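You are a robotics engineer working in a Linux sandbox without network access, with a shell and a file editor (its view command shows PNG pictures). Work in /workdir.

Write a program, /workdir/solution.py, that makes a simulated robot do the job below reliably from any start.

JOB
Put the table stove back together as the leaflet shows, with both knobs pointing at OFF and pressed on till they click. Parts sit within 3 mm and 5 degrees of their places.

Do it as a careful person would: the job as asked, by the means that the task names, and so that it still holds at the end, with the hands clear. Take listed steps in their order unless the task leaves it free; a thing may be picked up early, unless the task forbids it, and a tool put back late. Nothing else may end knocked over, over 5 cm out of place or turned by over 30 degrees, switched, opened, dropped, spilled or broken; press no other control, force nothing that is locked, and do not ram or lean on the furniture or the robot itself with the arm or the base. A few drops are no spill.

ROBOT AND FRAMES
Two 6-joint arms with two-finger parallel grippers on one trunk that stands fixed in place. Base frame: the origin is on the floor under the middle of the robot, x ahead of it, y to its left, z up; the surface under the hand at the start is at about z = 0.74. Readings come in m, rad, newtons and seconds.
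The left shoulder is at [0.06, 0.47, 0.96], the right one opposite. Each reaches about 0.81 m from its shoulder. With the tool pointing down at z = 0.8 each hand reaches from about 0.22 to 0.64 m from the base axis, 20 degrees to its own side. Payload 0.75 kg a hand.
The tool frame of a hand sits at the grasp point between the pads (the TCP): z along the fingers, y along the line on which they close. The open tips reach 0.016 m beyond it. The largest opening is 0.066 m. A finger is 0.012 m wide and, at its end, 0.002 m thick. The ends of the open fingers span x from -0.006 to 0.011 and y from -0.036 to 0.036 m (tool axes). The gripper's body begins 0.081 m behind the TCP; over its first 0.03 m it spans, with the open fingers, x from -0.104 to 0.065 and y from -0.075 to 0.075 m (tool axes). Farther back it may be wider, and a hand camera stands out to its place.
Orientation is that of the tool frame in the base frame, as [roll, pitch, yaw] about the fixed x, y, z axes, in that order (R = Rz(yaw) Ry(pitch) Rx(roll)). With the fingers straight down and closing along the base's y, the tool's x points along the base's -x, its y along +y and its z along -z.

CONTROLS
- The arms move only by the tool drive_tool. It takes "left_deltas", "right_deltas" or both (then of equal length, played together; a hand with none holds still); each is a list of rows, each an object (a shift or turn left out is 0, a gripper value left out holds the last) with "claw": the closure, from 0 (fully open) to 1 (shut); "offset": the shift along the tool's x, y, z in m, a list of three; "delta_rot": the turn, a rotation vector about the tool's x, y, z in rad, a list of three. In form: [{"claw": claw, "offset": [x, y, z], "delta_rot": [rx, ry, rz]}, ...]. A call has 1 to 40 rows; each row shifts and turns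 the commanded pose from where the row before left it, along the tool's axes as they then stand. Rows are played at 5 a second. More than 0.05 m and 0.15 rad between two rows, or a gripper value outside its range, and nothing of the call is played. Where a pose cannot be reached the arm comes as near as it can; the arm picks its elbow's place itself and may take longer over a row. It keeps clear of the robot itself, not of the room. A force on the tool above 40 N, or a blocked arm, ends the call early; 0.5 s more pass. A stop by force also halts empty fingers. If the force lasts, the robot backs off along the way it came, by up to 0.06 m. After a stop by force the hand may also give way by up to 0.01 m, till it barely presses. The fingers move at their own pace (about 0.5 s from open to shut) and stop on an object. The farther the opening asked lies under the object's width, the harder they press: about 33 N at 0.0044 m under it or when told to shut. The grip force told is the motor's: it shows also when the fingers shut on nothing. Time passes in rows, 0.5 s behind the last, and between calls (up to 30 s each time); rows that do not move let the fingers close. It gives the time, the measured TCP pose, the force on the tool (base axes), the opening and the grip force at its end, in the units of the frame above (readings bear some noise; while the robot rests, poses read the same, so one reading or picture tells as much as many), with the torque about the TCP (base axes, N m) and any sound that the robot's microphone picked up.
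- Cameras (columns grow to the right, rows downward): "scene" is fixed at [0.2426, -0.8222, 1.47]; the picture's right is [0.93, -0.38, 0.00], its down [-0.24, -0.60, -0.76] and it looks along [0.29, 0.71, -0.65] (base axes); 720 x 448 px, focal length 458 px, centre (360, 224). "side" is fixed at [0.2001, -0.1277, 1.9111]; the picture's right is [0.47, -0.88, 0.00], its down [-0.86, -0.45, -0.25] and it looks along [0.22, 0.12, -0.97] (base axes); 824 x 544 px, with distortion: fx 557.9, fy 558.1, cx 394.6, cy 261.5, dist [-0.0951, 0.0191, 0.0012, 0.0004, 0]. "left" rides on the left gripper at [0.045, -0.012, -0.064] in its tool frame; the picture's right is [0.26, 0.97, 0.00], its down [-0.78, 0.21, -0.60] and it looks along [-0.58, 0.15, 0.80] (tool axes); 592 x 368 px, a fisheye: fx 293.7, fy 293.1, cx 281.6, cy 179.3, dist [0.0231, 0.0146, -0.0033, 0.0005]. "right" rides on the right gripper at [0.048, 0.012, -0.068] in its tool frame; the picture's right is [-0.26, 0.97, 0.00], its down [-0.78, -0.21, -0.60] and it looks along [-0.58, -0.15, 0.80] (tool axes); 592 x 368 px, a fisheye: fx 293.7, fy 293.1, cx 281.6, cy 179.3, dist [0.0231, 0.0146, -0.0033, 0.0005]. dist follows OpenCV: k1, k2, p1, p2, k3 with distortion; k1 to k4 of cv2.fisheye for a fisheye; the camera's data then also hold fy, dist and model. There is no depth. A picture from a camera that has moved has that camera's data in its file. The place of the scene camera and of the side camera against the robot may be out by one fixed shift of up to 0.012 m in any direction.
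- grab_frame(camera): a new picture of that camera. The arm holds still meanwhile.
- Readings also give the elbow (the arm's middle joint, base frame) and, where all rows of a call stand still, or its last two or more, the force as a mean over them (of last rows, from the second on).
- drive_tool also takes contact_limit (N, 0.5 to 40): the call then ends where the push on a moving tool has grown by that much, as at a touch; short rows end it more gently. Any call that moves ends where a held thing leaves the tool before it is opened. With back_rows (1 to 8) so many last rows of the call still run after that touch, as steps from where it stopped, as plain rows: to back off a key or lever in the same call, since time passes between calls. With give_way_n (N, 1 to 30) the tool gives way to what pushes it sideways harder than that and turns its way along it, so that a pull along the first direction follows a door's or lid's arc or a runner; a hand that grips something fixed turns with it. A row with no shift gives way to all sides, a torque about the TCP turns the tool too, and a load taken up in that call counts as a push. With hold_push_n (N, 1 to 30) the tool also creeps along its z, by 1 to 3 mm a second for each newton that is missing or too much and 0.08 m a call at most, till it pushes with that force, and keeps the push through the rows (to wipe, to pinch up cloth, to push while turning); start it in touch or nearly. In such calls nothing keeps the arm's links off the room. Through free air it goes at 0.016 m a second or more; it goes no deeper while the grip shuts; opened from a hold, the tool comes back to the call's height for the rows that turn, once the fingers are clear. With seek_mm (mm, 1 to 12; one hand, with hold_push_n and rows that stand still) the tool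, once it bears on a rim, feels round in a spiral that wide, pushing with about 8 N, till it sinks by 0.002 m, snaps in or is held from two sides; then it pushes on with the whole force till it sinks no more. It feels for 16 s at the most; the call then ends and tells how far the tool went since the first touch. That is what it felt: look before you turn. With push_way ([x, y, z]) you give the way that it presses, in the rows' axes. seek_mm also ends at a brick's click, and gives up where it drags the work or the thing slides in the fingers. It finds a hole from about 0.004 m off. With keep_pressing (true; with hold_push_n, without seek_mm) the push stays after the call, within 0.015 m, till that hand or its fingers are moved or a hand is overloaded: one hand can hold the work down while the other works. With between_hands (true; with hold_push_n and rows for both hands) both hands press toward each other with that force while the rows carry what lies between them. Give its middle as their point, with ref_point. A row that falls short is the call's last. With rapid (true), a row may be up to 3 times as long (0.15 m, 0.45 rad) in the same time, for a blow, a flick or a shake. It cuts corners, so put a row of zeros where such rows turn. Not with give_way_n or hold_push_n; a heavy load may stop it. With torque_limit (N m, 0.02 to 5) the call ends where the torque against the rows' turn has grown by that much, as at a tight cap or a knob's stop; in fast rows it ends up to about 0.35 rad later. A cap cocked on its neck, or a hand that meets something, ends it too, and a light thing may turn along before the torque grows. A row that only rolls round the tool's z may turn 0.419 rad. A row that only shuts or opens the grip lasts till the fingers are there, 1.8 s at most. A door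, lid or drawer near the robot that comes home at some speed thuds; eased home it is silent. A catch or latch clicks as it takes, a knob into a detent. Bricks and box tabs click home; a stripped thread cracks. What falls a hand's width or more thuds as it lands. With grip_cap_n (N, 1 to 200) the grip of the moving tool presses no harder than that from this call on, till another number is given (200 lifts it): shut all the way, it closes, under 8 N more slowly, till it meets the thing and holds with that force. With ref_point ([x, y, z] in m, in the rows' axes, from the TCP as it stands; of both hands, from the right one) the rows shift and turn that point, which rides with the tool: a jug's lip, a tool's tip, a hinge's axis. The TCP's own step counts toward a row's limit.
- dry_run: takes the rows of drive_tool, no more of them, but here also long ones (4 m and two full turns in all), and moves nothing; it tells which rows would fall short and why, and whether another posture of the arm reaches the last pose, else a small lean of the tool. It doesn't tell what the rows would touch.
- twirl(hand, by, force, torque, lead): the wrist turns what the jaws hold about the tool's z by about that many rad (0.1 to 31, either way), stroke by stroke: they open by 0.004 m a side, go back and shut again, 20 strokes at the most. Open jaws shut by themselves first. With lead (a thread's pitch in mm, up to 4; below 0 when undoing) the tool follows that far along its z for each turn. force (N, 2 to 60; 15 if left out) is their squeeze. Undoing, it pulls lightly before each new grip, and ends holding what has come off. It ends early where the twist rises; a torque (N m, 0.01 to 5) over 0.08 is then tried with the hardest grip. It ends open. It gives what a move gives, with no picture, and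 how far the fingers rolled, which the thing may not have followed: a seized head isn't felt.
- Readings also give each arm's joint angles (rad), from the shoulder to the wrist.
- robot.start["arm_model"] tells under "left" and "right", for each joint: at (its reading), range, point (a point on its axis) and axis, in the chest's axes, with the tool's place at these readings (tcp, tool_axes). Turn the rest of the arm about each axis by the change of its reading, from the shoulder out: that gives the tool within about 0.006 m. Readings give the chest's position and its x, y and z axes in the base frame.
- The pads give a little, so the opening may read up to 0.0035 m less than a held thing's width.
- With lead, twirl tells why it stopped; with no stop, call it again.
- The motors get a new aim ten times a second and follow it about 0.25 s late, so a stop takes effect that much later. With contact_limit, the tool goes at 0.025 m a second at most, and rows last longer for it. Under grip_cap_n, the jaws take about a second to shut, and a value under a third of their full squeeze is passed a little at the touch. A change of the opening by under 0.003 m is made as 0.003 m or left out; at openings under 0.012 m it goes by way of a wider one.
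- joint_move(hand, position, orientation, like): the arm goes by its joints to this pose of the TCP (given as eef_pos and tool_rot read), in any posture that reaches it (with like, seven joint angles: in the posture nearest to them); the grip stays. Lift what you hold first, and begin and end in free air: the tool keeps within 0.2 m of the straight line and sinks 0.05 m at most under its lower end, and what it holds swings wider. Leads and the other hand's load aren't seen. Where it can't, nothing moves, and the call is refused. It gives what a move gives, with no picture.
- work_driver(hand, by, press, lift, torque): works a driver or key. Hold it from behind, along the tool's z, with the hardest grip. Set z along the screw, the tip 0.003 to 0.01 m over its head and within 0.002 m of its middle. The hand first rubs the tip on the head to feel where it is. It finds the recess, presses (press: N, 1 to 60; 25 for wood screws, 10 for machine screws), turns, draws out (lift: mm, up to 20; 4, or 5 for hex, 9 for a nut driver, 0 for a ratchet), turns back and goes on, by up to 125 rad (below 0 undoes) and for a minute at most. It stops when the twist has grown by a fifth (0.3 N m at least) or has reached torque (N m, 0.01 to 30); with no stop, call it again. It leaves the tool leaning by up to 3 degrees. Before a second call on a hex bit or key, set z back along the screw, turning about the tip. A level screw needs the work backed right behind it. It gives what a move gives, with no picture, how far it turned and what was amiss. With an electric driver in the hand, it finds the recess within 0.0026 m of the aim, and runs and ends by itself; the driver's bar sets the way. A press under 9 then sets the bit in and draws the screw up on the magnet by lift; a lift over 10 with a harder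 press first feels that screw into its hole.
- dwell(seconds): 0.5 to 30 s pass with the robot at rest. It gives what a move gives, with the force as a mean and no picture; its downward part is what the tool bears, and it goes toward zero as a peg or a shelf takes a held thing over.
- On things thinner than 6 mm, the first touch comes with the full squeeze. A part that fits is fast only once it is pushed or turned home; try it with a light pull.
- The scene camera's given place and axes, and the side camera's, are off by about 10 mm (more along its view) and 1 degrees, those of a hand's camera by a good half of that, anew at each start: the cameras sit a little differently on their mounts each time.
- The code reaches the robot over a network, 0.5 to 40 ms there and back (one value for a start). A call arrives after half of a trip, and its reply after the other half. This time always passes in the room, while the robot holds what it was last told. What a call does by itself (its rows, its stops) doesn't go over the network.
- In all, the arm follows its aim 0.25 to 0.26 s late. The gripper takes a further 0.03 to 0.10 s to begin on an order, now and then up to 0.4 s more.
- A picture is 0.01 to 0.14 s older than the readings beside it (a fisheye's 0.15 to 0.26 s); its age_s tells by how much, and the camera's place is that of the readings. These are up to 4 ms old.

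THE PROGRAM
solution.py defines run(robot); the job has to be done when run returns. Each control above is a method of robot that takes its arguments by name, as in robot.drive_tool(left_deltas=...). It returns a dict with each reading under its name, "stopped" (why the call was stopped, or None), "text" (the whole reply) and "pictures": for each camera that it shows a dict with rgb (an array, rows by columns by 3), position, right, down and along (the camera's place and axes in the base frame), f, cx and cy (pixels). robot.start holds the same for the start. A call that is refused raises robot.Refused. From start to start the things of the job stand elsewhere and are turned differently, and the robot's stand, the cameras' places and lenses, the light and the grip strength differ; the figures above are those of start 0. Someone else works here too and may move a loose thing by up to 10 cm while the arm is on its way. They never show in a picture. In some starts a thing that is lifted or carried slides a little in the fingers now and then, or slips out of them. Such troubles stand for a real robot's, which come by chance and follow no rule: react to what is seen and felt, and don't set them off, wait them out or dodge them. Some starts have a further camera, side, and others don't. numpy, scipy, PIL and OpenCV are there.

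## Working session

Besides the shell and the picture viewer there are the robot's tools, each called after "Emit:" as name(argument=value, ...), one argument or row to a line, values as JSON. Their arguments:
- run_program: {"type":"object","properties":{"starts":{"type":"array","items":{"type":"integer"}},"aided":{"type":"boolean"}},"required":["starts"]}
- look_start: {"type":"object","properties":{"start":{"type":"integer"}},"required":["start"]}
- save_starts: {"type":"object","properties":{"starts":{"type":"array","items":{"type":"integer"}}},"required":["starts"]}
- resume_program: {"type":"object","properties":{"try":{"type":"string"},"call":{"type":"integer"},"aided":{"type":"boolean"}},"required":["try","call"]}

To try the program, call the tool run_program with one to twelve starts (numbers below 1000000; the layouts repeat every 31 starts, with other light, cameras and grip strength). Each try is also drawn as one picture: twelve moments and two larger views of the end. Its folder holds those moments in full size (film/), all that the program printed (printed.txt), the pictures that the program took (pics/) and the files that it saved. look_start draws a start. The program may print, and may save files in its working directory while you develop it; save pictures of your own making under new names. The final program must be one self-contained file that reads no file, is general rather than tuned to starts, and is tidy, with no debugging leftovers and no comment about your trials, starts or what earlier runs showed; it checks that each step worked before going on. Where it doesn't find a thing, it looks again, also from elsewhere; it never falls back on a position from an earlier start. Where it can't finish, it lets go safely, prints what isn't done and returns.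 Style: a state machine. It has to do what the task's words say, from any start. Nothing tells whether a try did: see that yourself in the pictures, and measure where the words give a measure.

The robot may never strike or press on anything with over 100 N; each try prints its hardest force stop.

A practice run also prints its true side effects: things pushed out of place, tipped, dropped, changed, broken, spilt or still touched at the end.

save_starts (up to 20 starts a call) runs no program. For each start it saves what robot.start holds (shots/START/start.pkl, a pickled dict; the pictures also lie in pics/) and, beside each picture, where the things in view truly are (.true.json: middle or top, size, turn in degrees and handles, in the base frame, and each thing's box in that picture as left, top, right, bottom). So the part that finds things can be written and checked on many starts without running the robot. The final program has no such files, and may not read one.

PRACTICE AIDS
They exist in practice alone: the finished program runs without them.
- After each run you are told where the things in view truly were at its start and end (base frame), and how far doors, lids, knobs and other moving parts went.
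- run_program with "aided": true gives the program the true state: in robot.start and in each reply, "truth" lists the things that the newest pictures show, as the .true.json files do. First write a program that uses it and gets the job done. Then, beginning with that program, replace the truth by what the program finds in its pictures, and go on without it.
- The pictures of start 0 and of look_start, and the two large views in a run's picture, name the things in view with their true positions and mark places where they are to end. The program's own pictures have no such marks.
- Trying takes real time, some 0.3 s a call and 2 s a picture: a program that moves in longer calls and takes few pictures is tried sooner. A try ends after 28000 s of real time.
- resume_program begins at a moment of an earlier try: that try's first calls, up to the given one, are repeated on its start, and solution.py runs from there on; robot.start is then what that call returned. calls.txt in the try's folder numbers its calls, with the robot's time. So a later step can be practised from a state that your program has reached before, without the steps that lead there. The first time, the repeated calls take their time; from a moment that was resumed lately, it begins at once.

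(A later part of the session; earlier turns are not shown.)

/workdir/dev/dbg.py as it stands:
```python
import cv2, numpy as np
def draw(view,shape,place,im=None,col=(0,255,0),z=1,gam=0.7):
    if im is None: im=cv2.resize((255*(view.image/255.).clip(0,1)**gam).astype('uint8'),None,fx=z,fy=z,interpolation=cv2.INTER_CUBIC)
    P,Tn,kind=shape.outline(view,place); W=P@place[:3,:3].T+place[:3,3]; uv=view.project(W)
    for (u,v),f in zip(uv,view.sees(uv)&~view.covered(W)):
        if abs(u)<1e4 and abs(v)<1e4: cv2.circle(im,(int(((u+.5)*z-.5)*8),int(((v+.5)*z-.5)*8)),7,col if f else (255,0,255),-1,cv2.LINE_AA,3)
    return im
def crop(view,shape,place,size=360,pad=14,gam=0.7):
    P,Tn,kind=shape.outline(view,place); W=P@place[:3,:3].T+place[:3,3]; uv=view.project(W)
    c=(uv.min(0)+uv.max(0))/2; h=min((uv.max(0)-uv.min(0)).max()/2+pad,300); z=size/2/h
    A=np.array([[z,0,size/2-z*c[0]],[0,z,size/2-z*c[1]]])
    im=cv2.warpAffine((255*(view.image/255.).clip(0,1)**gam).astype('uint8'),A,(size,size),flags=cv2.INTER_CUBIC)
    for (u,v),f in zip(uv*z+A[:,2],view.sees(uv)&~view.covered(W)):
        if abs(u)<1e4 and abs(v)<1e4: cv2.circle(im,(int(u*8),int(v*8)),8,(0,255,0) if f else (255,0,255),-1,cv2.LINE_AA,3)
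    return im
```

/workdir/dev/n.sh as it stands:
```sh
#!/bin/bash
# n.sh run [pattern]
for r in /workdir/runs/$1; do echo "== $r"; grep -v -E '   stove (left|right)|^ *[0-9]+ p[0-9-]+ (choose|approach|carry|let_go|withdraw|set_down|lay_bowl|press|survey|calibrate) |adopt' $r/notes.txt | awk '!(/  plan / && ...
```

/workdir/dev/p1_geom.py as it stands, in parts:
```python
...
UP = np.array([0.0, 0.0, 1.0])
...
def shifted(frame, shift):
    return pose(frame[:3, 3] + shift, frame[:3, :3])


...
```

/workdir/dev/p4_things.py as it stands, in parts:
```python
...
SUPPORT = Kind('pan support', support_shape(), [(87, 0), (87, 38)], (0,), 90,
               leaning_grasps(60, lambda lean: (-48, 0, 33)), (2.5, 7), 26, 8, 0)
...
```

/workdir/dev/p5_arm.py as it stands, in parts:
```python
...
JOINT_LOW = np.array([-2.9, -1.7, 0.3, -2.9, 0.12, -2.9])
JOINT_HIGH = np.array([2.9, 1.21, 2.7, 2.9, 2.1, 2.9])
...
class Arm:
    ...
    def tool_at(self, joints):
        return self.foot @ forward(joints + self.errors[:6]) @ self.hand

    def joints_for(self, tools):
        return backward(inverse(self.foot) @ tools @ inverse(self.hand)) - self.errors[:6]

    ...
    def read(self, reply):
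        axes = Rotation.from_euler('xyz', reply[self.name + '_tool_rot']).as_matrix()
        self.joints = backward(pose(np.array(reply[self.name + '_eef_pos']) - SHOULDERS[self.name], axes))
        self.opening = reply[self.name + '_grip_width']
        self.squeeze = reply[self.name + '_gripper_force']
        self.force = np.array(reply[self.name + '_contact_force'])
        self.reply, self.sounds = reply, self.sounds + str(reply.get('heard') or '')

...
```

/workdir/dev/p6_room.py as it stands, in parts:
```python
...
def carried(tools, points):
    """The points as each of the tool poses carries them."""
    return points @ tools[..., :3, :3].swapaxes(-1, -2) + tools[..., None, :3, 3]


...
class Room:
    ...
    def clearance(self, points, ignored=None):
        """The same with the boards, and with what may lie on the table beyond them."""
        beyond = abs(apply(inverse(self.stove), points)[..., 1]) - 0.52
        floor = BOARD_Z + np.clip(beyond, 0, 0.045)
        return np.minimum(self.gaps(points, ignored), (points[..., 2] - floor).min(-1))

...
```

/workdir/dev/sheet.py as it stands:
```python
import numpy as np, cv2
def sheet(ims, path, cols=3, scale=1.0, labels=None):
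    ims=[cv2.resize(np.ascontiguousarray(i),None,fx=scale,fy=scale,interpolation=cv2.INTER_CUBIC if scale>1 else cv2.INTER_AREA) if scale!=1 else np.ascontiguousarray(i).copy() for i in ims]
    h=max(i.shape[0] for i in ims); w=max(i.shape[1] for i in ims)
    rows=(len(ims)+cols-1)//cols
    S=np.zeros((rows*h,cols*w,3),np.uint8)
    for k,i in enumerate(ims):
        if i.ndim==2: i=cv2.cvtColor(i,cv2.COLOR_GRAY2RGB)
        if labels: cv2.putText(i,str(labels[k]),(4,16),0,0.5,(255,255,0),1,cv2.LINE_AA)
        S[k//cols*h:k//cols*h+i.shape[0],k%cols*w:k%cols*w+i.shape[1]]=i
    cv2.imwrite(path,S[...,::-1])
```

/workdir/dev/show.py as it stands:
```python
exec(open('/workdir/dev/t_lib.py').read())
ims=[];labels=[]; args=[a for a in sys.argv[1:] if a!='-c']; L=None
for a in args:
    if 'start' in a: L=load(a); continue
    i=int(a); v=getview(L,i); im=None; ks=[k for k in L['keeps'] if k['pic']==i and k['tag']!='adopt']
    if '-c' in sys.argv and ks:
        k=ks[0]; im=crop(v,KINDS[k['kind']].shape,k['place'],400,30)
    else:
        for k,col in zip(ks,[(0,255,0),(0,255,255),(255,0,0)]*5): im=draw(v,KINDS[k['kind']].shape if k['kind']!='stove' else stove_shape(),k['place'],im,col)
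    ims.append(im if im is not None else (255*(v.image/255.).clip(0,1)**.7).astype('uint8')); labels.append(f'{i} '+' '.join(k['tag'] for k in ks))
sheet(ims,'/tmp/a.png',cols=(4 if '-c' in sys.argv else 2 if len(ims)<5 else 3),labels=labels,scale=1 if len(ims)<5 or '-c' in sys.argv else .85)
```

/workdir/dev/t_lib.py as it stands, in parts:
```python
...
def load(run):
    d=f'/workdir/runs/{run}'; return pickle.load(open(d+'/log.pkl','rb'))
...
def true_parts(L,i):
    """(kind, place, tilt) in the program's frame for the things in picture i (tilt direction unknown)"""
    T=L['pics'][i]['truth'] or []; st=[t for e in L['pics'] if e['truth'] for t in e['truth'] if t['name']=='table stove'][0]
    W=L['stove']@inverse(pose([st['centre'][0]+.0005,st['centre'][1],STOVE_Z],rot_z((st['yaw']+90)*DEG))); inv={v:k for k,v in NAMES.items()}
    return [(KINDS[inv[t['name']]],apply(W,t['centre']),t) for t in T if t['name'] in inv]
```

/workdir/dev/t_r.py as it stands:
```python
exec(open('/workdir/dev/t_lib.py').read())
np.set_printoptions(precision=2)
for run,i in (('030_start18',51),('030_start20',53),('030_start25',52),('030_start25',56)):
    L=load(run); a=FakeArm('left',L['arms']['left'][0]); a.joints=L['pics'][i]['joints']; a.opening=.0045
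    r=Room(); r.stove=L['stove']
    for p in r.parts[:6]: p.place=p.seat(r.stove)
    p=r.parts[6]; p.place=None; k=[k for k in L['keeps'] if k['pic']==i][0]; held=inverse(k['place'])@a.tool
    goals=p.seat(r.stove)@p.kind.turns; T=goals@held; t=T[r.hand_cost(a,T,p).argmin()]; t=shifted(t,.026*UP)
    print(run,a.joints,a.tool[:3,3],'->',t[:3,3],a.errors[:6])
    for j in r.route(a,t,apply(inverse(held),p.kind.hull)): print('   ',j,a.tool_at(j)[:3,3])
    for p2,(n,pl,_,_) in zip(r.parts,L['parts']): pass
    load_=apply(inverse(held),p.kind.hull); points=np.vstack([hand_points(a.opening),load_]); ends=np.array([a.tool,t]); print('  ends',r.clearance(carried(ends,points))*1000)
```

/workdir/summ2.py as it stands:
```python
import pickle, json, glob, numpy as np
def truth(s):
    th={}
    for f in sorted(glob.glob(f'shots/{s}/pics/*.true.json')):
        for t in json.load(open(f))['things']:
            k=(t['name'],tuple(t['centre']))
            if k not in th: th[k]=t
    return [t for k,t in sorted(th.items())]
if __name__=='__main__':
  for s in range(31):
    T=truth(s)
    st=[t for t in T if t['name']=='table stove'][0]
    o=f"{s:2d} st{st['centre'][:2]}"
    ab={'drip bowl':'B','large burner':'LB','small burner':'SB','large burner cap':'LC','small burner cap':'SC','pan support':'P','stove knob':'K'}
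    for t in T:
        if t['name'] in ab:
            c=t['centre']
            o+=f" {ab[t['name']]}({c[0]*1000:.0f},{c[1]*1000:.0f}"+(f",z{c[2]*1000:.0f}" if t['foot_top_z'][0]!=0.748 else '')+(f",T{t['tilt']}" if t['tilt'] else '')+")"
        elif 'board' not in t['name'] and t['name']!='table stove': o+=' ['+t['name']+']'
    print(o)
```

```bash
cd /workdir/dev; export OMP_NUM_THREADS=1; cat >> t_r.py <<'E'
    for height in (0, 0.86, 0.89, 0.92, 0.96, 1.0, 1.05):
        raised = [shifted(end, max(height - end[2, 3], 0) * UP) for end in ends]
        stops = np.clip(a.joints_for(np.array([raised[0], raised[1], t])), JOINT_LOW, JOINT_HIGH)
        tools = [a.tool_at(x + share * (b - x)) for x, b in zip([a.joints, *stops], stops) for share in np.linspace(0, 1, 2 + int(abs(b - x).max() / 0.04))]
        c=r.clearance(carried(np.array(tools), points))*1000; print('  H',height,f'{c.min():.0f} at {c.argmin()}/{len(c)}',stops[:,2])
E
python t_r.py | grep " H" | sed -n 15,21p;  ./n.sh 030_start25 | grep -A4 "take left pan" | cut -c1-150 | head -5; ./n.sh 030_start28 | sed -n '/plan.*\n/,$p' >/dev/null;  sed -n "/approach left knob/,/right knob/p" ../runs/030_start28/notes.txt | grep -v " choose \| approach \|let_go\|withdraw\|carry\|set_down" | cut -c7-170
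```

```text
  H 0 -4 at 14/21 [1.13 0.97 0.97]
  H 0.86 -4 at 15/22 [1.1  0.97 0.97]
  H 0.89 3 at 15/24 [1.05 0.95 0.97]
  H 0.92 3 at 17/28 [0.99 0.88 0.97]
  H 0.96 3 at 20/35 [0.88 0.76 0.97]
  H 1.0 -0 at 23/42 [0.71 0.55 0.97]
  H 1.05 16 at 32/57 [0.3  0.3  0.97]
p51 take left pan support
p51 closed 4.6 33 [-0.4 -0.9 -0.6]
p52 load w 4.6 q0.91/50 [-0.7 0.2 0.2 2. 1.8] TRUE [2.7 0.1 -2.1] tilt 5 yaw 108 z -36
p52 !! left stopped in row 4 (left hand): the force on the tool passed its limit at 40 N (the readings are from after the stop); the commanded pose is
p52 TROUBLE stopped in row 4 (left hand): the force on the tool passed its limit at 40 N (the readings are from after the stop); the commanded pose is
p58   plan left cost 0.07 lean 0>0 final True
p59   pre left knob s0.72 q0.89/57 at [-193.    24.5  -46.7] tilt 1 moved [ 0.4  0.1 -0.9]
p59   plan left cost 0.08 lean 0>0 final True
p59 take left knob
p59   closed 8.0 25 [-0.1 -0.4  0.3]
p60   load w 8.0 q0.91/29 [-0.9 -0.3  0.   1.6 -9. ]  TRUE [ 0.3 -0.   0.9] tilt 0 yaw -35 z -17
p61   load w 7.9 q0.66/21 [ 0.9  0.6 -0.2 -2.   4.6]  TRUE [ 0.2 -0.3  1.1] tilt 1 yaw 0 z 36
p61   stove q1.00/40 [ 0.9 -0.5  0.3]
p61   down [-0.3 -0.   1.3] (1.5,-1.9,14.2)F3 (-0.6,-0.1,11.7)F2 (-0.5,0.0,11.6)F6 (0.3,-0.2,11.1)F12
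p61   !! left stopped in row 3 (left hand): it sank and bears again, or is held from two sides; the commanded pose is now the measured one None
p61   sought [ 0.5 -0.3 -0.3] [ 2.6 -2.1  3.2]
p61 press left knob
p61   !! left None snap
p61   press [-0.9  0.2 17.4] 11 True
p62   stove q0.75/52 [ 0.9 -0.3  0.5]
p62   after q0.77/49 [ 3.2  1.2 -8.6] tilt 5.6 yaw -0.5 TRUE [ 0.8 -0.1 -0. ] tilt 0 yaw 0 z 1
p62   plan left cost 0.17 lean 0>0 final True
p63   pre left knob s0.63 q0.78/50 at [-96.2  33.   16.1] tilt 1 moved [-3.9 -1.   8.7]
p63   plan left cost 0.08 lean 0>0 final True
p63 take left knob
p63   closed 8.0 25 [-0.   0.7  0.9]
p63 press left knob
p63   press [-4.7  6.6 31. ] 27 False
p64   stove q0.82/51 [ 0.8 -0.4  0.3]
p64   after q0.78/50 [ 0.1  0.5 -1.6] tilt 0.9 yaw -0.4 TRUE [ 0.8 -0.1 -0. ] tilt 0 yaw 0 z 1
p64   plan left cost 0.08 lean 0>0 final True
p65   pre left knob s0.61 q0.78/50 at [-95.8  33.2  15.7] tilt 1 moved [ 0.7 -0.4  1.2]
p65   plan left cost 0.08 lean 0>0 final True
p65 take left knob
p65   closed 8.0 25 [-0.1  0.5  1. ]
p65 press left knob
p65   press [-3.4  6.3 31.1] 24 False
p66   stove q0.87/54 [ 1.  -0.2  0.6]
p66   after q0.80/51 [-0.6  0.3 -0.1] tilt 0.7 yaw -0.8 TRUE [ 0.8 -0.1 -0. ] tilt 0 yaw 0 z 1
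p66   plan left cost 0.08 lean 0>0 final True
p67   pre left knob s0.62 q0.80/51 at [-96.2  33.4  15.7] tilt 1 moved [ 1.   0.  -0.2]
p67   plan left cost 0.08 lean 0>0 final True
p67 take left knob
p67   closed 8.0 25 [0.8 0.1 0.6]
p67 press left knob
p67   press [-5.1  7.2 31.8] 27 False
p68   stove q0.92/57 [ 0.8 -0.4  0.5]
p68   after q0.80/51 [-0.4  0.3 -0.2] tilt 0.7 yaw -0.6 TRUE [ 0.8 -0.1 -0. ] tilt 0 yaw 0 z 1
p68   plan left cost 0.08 lean 0>0 final True
p69   pre left knob s0.59 q0.75/48 at [-91.4  33.9   7.8] tilt 6 moved [ 5.7  0.6 -8. ]
p69   plan left cost 0.17 lean 0>0 final True
p69 take left knob
p69   !! left stopped in row 3 (left hand): the force on the tool passed its limit at 40 N (the readings are from after the stop); the commanded pose is now the mea
p69   closed 8.0 25 [-0.2  0.2 -7. ]
p69   !! left None pop
p70   load w 8.0 q0.66/23 [ -0.2   0.5   1.7  12.9 159.8]  TRUE [-2.6 -0.4  6.7] tilt 0 yaw 0 z 41
p71   load w 8.0 q0.66/23 [-0.6 -0.3  1.   1.1 -5.7]  TRUE [-2.8  0.2  5.4] tilt 10 yaw 0 z 38
p71   stove q1.00/44 [ 0.6 -0.5  0.4]
p71   down [-0.1 -0.9 -0.3] (-1.2,0.9,11.5)F1 (1.8,-0.7,8.3)F4 (1.9,0.6,4.8)F3 (1.8,0.7,2.0)F2
p71 press left knob
p71   !! left None snap
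p71   press [-5.6  7.5 28.9] 24 True
p72   stove q0.92/55 [ 0.8 -0.2  0.8]
p72   after q0.77/49 [-0.1  0.3 -0.5] tilt 0.6 yaw -1.0 TRUE [ 0.8 -0.1 -0. ] tilt 0 yaw -1 z 1
```

```bash
cd /workdir/dev; export OMP_NUM_THREADS=1; python - <<'E'
exec(open('/workdir/dev/t_lib.py').read())
L=load('030_start28')
for i in (17,19,20,21,48,49): print(i,[(np.round(p*1000),t['yaw']) for k,p,t in true_parts(L,i) if k is SUPPORT and p[1]>0.3])
E
python show.py 030_start28 48 62 69 51; grep -B7 -A3 "TROUBLE no clear" ../runs/030_start18/notes.txt | cut -c7-150;  grep -B12 -A3 "TROUBLE out of" ../runs/030_start26/notes.txt | cut -c7-170
```

```text
17 [(array([610., 506., 767.]), 97.0)]
19 [(array([610., 506., 767.]), 97.0)]
20 [(array([610., 506., 767.]), 97.0)]
21 [(array([610., 506., 767.]), 97.0)]
48 [(array([610., 506., 767.]), 97.0)]
49 [(array([607., 495., 767.]), 98.0)]
p77   plan left cost 1.29 lean 35>35 final True
p78   pre left knob s0.66 q0.81/52 at [-219.3   37.5  -44.4] tilt 4 moved [-1.4  0.1  1.3]
p78   plan left cost 1.29 lean 35>35 final True
p78 take left knob
p78   closed 7.7 33 [-0.3 -0.1  0.2]
p79   load w 7.7 q0.80/45 [   3.2   -0.3   -0.4    9.2 -109. ]  TRUE [1.9 1.3 0.2] tilt 1 yaw -35 z -16
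p79 carry left knob
p79   TROUBLE no clear way
p79 recover left knob
p79 put_back left knob
p79 let_down left knob
p66 choose left knob
p66 approach right knob
p66   plan right cost 0.09 lean 0>0 final True
p67   pre right knob s0.67 q0.86/55 at [-199.7  -27.1  -49.2] tilt 3 moved [ 1.   1.3 -3.4]
p67   plan right cost 0.11 lean 0>0 final True
p67 take right knob
p67   closed 7.8 28 [ 0.3 -0.1 -1.2]
p68   load w 7.8 q0.96/23 [-0.  -0.2  0.7  8.5  0.3]  TRUE [-0.3  0.2  2.6] tilt 0 yaw 31 z -16
p68 carry right knob
p69   load w 7.8 q0.88/22 [   1.5   -1.4   -2.4   22.1 -335. ]  TRUE [-1.8  2.3  5.2] tilt 0 yaw 0 z 38
p69   stove q0.89/16 [-0.3  0.1 -0.3]
p69 set_down right knob
p69   TROUBLE out of reach
p69 recover right knob
p69 put_back right knob
p69 let_down right knob
```

View /tmp/a.png

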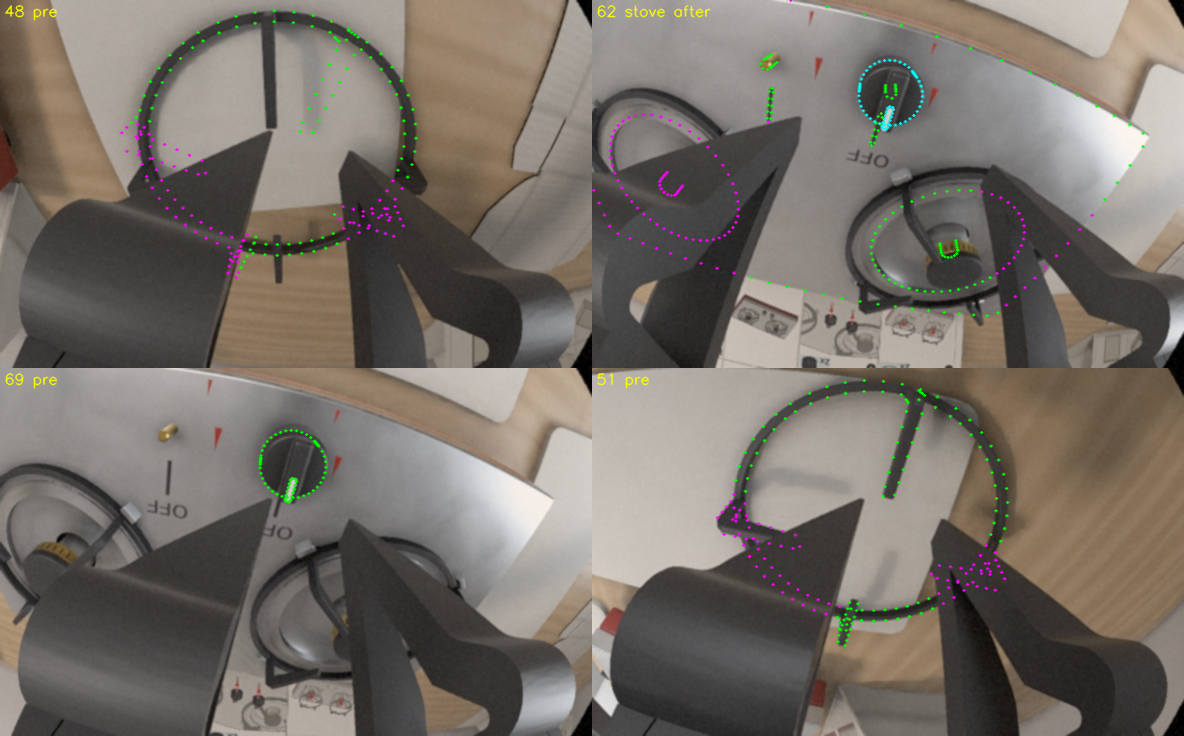

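```bash
cd /workdir/dev; ls; wc -l p*.py hooks.py; cat mk.sh; cat p6_room.py
```

```text
base0.py
bundle.py
cam0.py
dbg.py
ex1.py
ex2.py
ex3.py
ex4.py
ex5.py
ex6.py
ex7.py
ex8.py
ex9.py
h1.py
h2.py
h3.py
hooks.py
k0.py
kin0.py
mk.sh
mounts.pkl
mounts2.pkl
n.sh
p1_geom.py
p2_shape.py
p3_view.py
p4_old.py
p4_things.py
p5_arm.py
p6_old.py
p6_room.py
p7_find.py
p8_job.py
sheet.py
show.py
stovefit.pkl
t1.py
t2.py
t3.py
t_bowl.py
t_bowl2.py
t_bowl3.py
t_c.py
t_det.py
t_end.py
t_far.py
t_fing.py
t_fing2.py
t_h2.py
t_hand.py
t_kin.py
t_kin2.py
t_knob.py
t_lib.py
t_model.py
t_model2.py
t_plan.py
t_play.py
t_pre.py
t_push.py
t_r.py
t_shapes.py
t_stove.py
t_sur.py
t_sur2.py
v0.py
x0.py
x1.py
x2.py
x3.py
x4.py
  107 p1_geom.py
  118 p2_shape.py
  212 p3_view.py
   64 p4_old.py
  211 p4_things.py
  184 p5_arm.py
   81 p6_old.py
  194 p6_room.py
  159 p7_find.py
  522 p8_job.py
   54 hooks.py
 1906 total
#!/bin/bash
# mk.sh dev | final [extra files]
cd /workdir/dev; M="p1_geom.py p2_shape.py p3_view.py p4_things.py p5_arm.py p6_room.py p7_find.py p8_job.py"
if [ "$1" = final ]; then cat p0_head.py $M | grep -v '#dbg$' > ../solution.py; else shift; cat $M hooks.py "$@" > ../solution.py; fi
python -m py_compile ../solution.py


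# ---------------------------------------------------------------------------
# The room: what stands where, and ways for the hands that keep clear of it
# ---------------------------------------------------------------------------

BODY_POINTS = np.array([(x, y, z) for z in (-81, -111) for x in np.linspace(-104, 65, 8) for y in np.linspace(-75, 75, 7)
                        if z == -81 or abs(y) == 75 or x in (-104, 65)]
                       + [(x, y, z) for x, z in ((38, -72), (58, -57)) for y in (-25, 0, 25)]
                       + [(45 * math.cos(k), 45 * math.sin(k), z) for z in (-155, -200) for k in range(6)]) * MM
GAZE_START, GAZE = np.array([0.0475, 0, -0.0675]), unit(np.array([-0.5, 0, 0.87]))
BACK = pose([0, 0, -0.022])
SHUT_TIPS = np.concatenate([finger_corners(0, side, np.arange(16, 0, -0.25) * MM).reshape(-1, 3) for side in (1, -1)])
STANDS = [(-0.1, 0.19), (-0.1, 0.125), (-0.1, -0.125), (-0.1, -0.19)]


def finger_points(opening):
    depths = np.array([16, 10, 3, -5, -14, -24, -36, -50, -64]) * MM
    return np.concatenate([finger_corners(opening, side, depths).reshape(-1, 3) for side in (1, -1)])


def hand_points(opening):
    return np.vstack([BODY_POINTS, finger_points(opening)])


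def carried(tools, points):
    """The points as each of the tool poses carries them."""
    return points @ tools[..., :3, :3].swapaxes(-1, -2) + tools[..., None, :3, 3]


def distance_to(frame, points, low, high, radius=None):
    """How far the points are from a box, or from a cylinder between two heights; below 0 inside it."""
    local = apply(inverse(frame), points)
    if radius is None:
        beyond = np.maximum(np.array(low) - local, local - np.array(high))
    else:
        beyond = np.stack([np.hypot(local[..., 0], local[..., 1]) - radius,
                           np.maximum(low - local[..., 2], local[..., 2] - high)], -1)
    return np.linalg.norm(np.maximum(beyond, 0), axis=-1) + np.minimum(beyond.max(-1), 0)


def shortage(value, wanted, least):
    """A cost: 0 from the wanted value on, 1 at the least that will do, and very high below that."""
    share = np.maximum(wanted - value, 0) / (wanted - least)
    return share ** 2 + 100 * np.maximum(share - 1, 0)


def pokes(arm, point):
    """Tool poses that bring the lowest corner of the shut fingers to the point."""
    x, y, _ = point - SHOULDERS[arm.name]
    tools = np.array([pose(axes=tool_axes(math.atan2(y, x) + heading, lean))
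                      for heading in span(45 * DEG, 15 * DEG) for lean in np.arange(0, 56, 5) * DEG])
    tips = carried(tools, SHUT_TIPS)
    tools[:, :3, 3] = point - tips[range(len(tools)), tips[..., 2].argmin(1)]
    return tools


def driven_to(tools, seat, way):
    """How far along the way, from its seat, the shut fingers inside a bowl make it stand at least."""
    points = carried(tools, SHUT_TIPS) - seat[:3, 3]
    radii = np.interp(points[..., 2], *BOWL_WALL.T, right=1)
    return (points @ way - np.sqrt(np.maximum(radii ** 2 - (points @ np.cross(UP, way)) ** 2, 0))).max(-1)


class Plan:
    """The arm for a part, its tool in the part's frame, and that frame where it is taken and where it goes."""

    def __init__(self, cost, arm, kind, grasp, start, goal, final):
        self.cost, self.arm = cost, arm
        self.take, self.hold, self.give = kind.takes[grasp], kind.holds[grasp], kind.gives[grasp]
        self.start, self.goal, self.final = start, goal, final
        self.mouth = STOVE_Z + (kind.mouth if final else 0)


class Room:
    def __init__(self):
        self.stove, self.stove_known = pose([0.58, 0, STOVE_Z]), False
        self.parts = parts_in_order()

    def move_stove(self, stove):
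        """The stove stands elsewhere now, and the parts in their seats with it."""
        for part in self.parts:
            if part.seated:
                part.place = stove @ inverse(self.stove) @ part.place
        self.stove = stove

    def gaps(self, points, ignored=None):
        """How far sets of points stay from the stove, its leaflet, the robot's deck and the parts."""
        half = apply(inverse(self.stove), points)
        half[..., 1] = abs(half[..., 1])
        gaps = [distance_to(self.stove, points, (-0.131, -0.236, -0.1), (0.131, 0.236, 0)),
                distance_to(self.stove, points, (0.16, -0.23, -0.1), (0.5, 0.23, 0.2)),
                distance_to(pose(np.array([*LUG, 0]) * MM), abs(half - np.array([*WELLS['left'], 0]) * MM), 0, 0.007, 0.008),
                distance_to(pose(np.array([*SPINDLES['left'], 0]) * MM), half, 0, 0.016, 0.004),
                distance_to(pose(), points, (-1, -1, 0), (0.18, 1, 0.835))]
        gaps += [distance_to(part.place, points, 0, part.kind.height, part.kind.radius)
                 for part in self.parts if part.place is not None and part is not ignored]
        return np.min([gap.min(-1) for gap in gaps], 0)

    def clearance(self, points, ignored=None):
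        """The same with the boards, and with what may lie on the table beyond them."""
        beyond = abs(apply(inverse(self.stove), points)[..., 1]) - 0.52
        floor = BOARD_Z + np.clip(beyond, 0, 0.045)
        return np.minimum(self.gaps(points, ignored), (points[..., 2] - floor).min(-1))

    def gaze(self, arm, aim, heading, lean, distance):
        """A safe pose near the wished one from which the hand's camera looks at the aim."""
        wishes = np.array(list(itertools.product(span(60 * DEG, 15 * DEG), np.arange(-10, 61, 5) * DEG, (0, 0.03, 0.07))))
        tools = np.array([pose(aim, tool_axes(heading + h, l)) @ pose(-GAZE_START - (distance + d) * GAZE) for h, l, d in wishes])
        costs = (abs(wishes - [0, lean, 0]) @ [1, 2, 5] + 3 * shortage(arm.freedom(tools), 0.25, 0.03)
                 + 3 * shortage(self.clearance(carried(tools, hand_points(FULL_OPENING))), 0.045, 0.025))
        return tools[costs.argmin()] if costs.min() < 8 else None

    def route(self, arm, target, load):
        """The joint angles to pass on the lowest way to the target that keeps hand and load clear."""
        points = np.vstack([hand_points(arm.opening), load])
        ends = np.array([arm.tool, target])
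        wanted = min(0.02, self.clearance(carried(ends, points)).min() - 0.003)
        best, most = None, -math.inf
        for height, middle in itertools.product((0, 0.86, 0.89, 0.92, 0.96, 1.0, 1.05), ([], [arm.home])):
            raised = [shifted(end, max(height - end[2, 3], 0) * UP) for end in ends]
            stops = np.clip(arm.joints_for(np.array([raised[0], *middle, raised[1], target])), JOINT_LOW, JOINT_HIGH)
            tools = [arm.tool_at(a + share * (b - a)) for a, b in zip([arm.joints, *stops], stops)
                     for share in np.linspace(0, 1, 2 + int(abs(b - a).max() / 0.04))]
            room = self.clearance(carried(np.array(tools), points)).min() - (0.01 if middle and height < 1.05 else 0)
            if room > most:
                best, most = stops, room
            if room >= wanted:
                break
        return best if most > min(wanted, 0.002) else None

    def hand_cost(self, arm, tools, part):
        """How awkward the tool poses are for the arm, and how near its body comes to things."""
        joints = arm.joints_for(tools)
        return (shortage(arm.freedom(tools), 0.4, 0.0) + shortage(arm.freedom(tools @ BACK), 0.3, 0.0)
                + 0.1 * abs(joints[..., 3]) + 0.04 * abs(joints[..., 5])
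                + shortage(self.clearance(carried(tools, BODY_POINTS), part), 0.03, 0.002))

    def take_cost(self, arm, part, starts):
        """The cost of each grasp on the part, for each of the frames by which it may be taken."""
        kind = part.kind
        tools = starts @ kind.takes[:, None]
        fingers = carried(tools, finger_points(kind.opening))
        floor = apply(part.place, kind.hull)[:, 2].min()
        return (self.hand_cost(arm, tools, part) + shortage(self.gaps(fingers, part), 0.012, -0.002)
                + shortage(fingers[..., 2].min(-1) - floor, 0.002, -0.001) + 2 * starts[:, 2, 1] ** 2)

    def push(self, arm, part, offset):
        """The way in which to push a bowl that is so far off its seat, and the tool's pose at the end of the push."""
        seat, pushes = part.seat(self.stove), []
        for turn in span(45 * DEG, 15 * DEG):
            way = rot_z(turn) @ unit(-offset)
            tools = pokes(arm, seat[:3, 3] + 0.055 * way + 0.014 * UP)
            tools[:, :3, 3] -= driven_to(tools, seat, way)[:, None] * way
            costs = (self.hand_cost(arm, tools, part) + 4 * turn ** 2
                     + 700 * abs(driven_to(pose(0.001 * UP) @ tools, seat, way)))
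            pushes.append((costs.min(), way, tools[costs.argmin()]))
        cost, way, tool = min(pushes, key=lambda push: push[0])
        note(f'  push cost {cost:.1f} lean {tilt_of(-tool)/DEG:.0f} way', way[:2] * 10)  #dbg
        return (way, tool) if cost < 8 else None

    def goals(self, part):
        """The frames in which the part may be set down, with their costs: its seat, or a free spot on the stove."""
        seats = part.seat(self.stove) @ (TURNS_BETWEEN_LUGS if part.kind is BOWL else part.kind.turns)
        goals = [(seats, 0, True)]
        if part.kind in BURNERS.values():
            goals += [(seats @ pose(rise * UP), 100 * rise, True) for rise in (0.009, 0.017)]
        if part.kind in CAPS.values():
            goals += [(seats @ pose(tilt * part.kind.radius * UP, rot_y(-tilt)), 15 * tilt, True) for tilt in (5 * DEG, 10 * DEG)]
        if tilt_of(part.start()) > 35 * DEG:
            for x, y in STANDS:
                stand = self.stove @ pose([x, y, 0])
                if self.gaps(apply(stand, part.kind.hull) + 0.03 * UP, part) > 0.02 and (y > 0) == (part.side == 'left'):
                    goals.append((stand @ ALL_TURNS, 0.5 + 3 * (0.19 - abs(y)), False))
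        return goals

    def plan(self, arms, part, near=None):
        """The best way to take the part and set it down: unlike those that failed, and with a tool pose like near."""
        kind, plans = part.kind, []
        starts = part.start() @ kind.turns

        def unlike(tool):
            return np.linalg.norm((starts @ kind.takes[:, None] - tool)[..., :3, :3], axis=(2, 3))

        liking = sum(np.maximum(1 - unlike(tool), 0) for _, tool in part.failures[-3:]) + (0 if near is None else 0.3 * unlike(near))
        for arm in arms:
            takes = self.take_cost(arm, part, starts) + (0 if arm.name == part.side else 0.3)
            for goals, extra, final in self.goals(part) if takes.min() < 5 else ():
                gives = self.hand_cost(arm, goals @ kind.gives[:, None], part)
                costs = takes + (kind.costs * (1 if final else 0.3) + gives.min(1) + extra)[:, None]
                costs = np.where(costs < 8, costs + liking, math.inf)
                k, turn = np.unravel_index(costs.argmin(), costs.shape)
                plans.append(Plan(costs[k, turn], arm, kind, k, starts[turn], goals[gives[k].argmin()], final))
        return min((plan for plan in plans if plan.cost < math.inf), key=lambda plan: plan.cost, default=None)
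```

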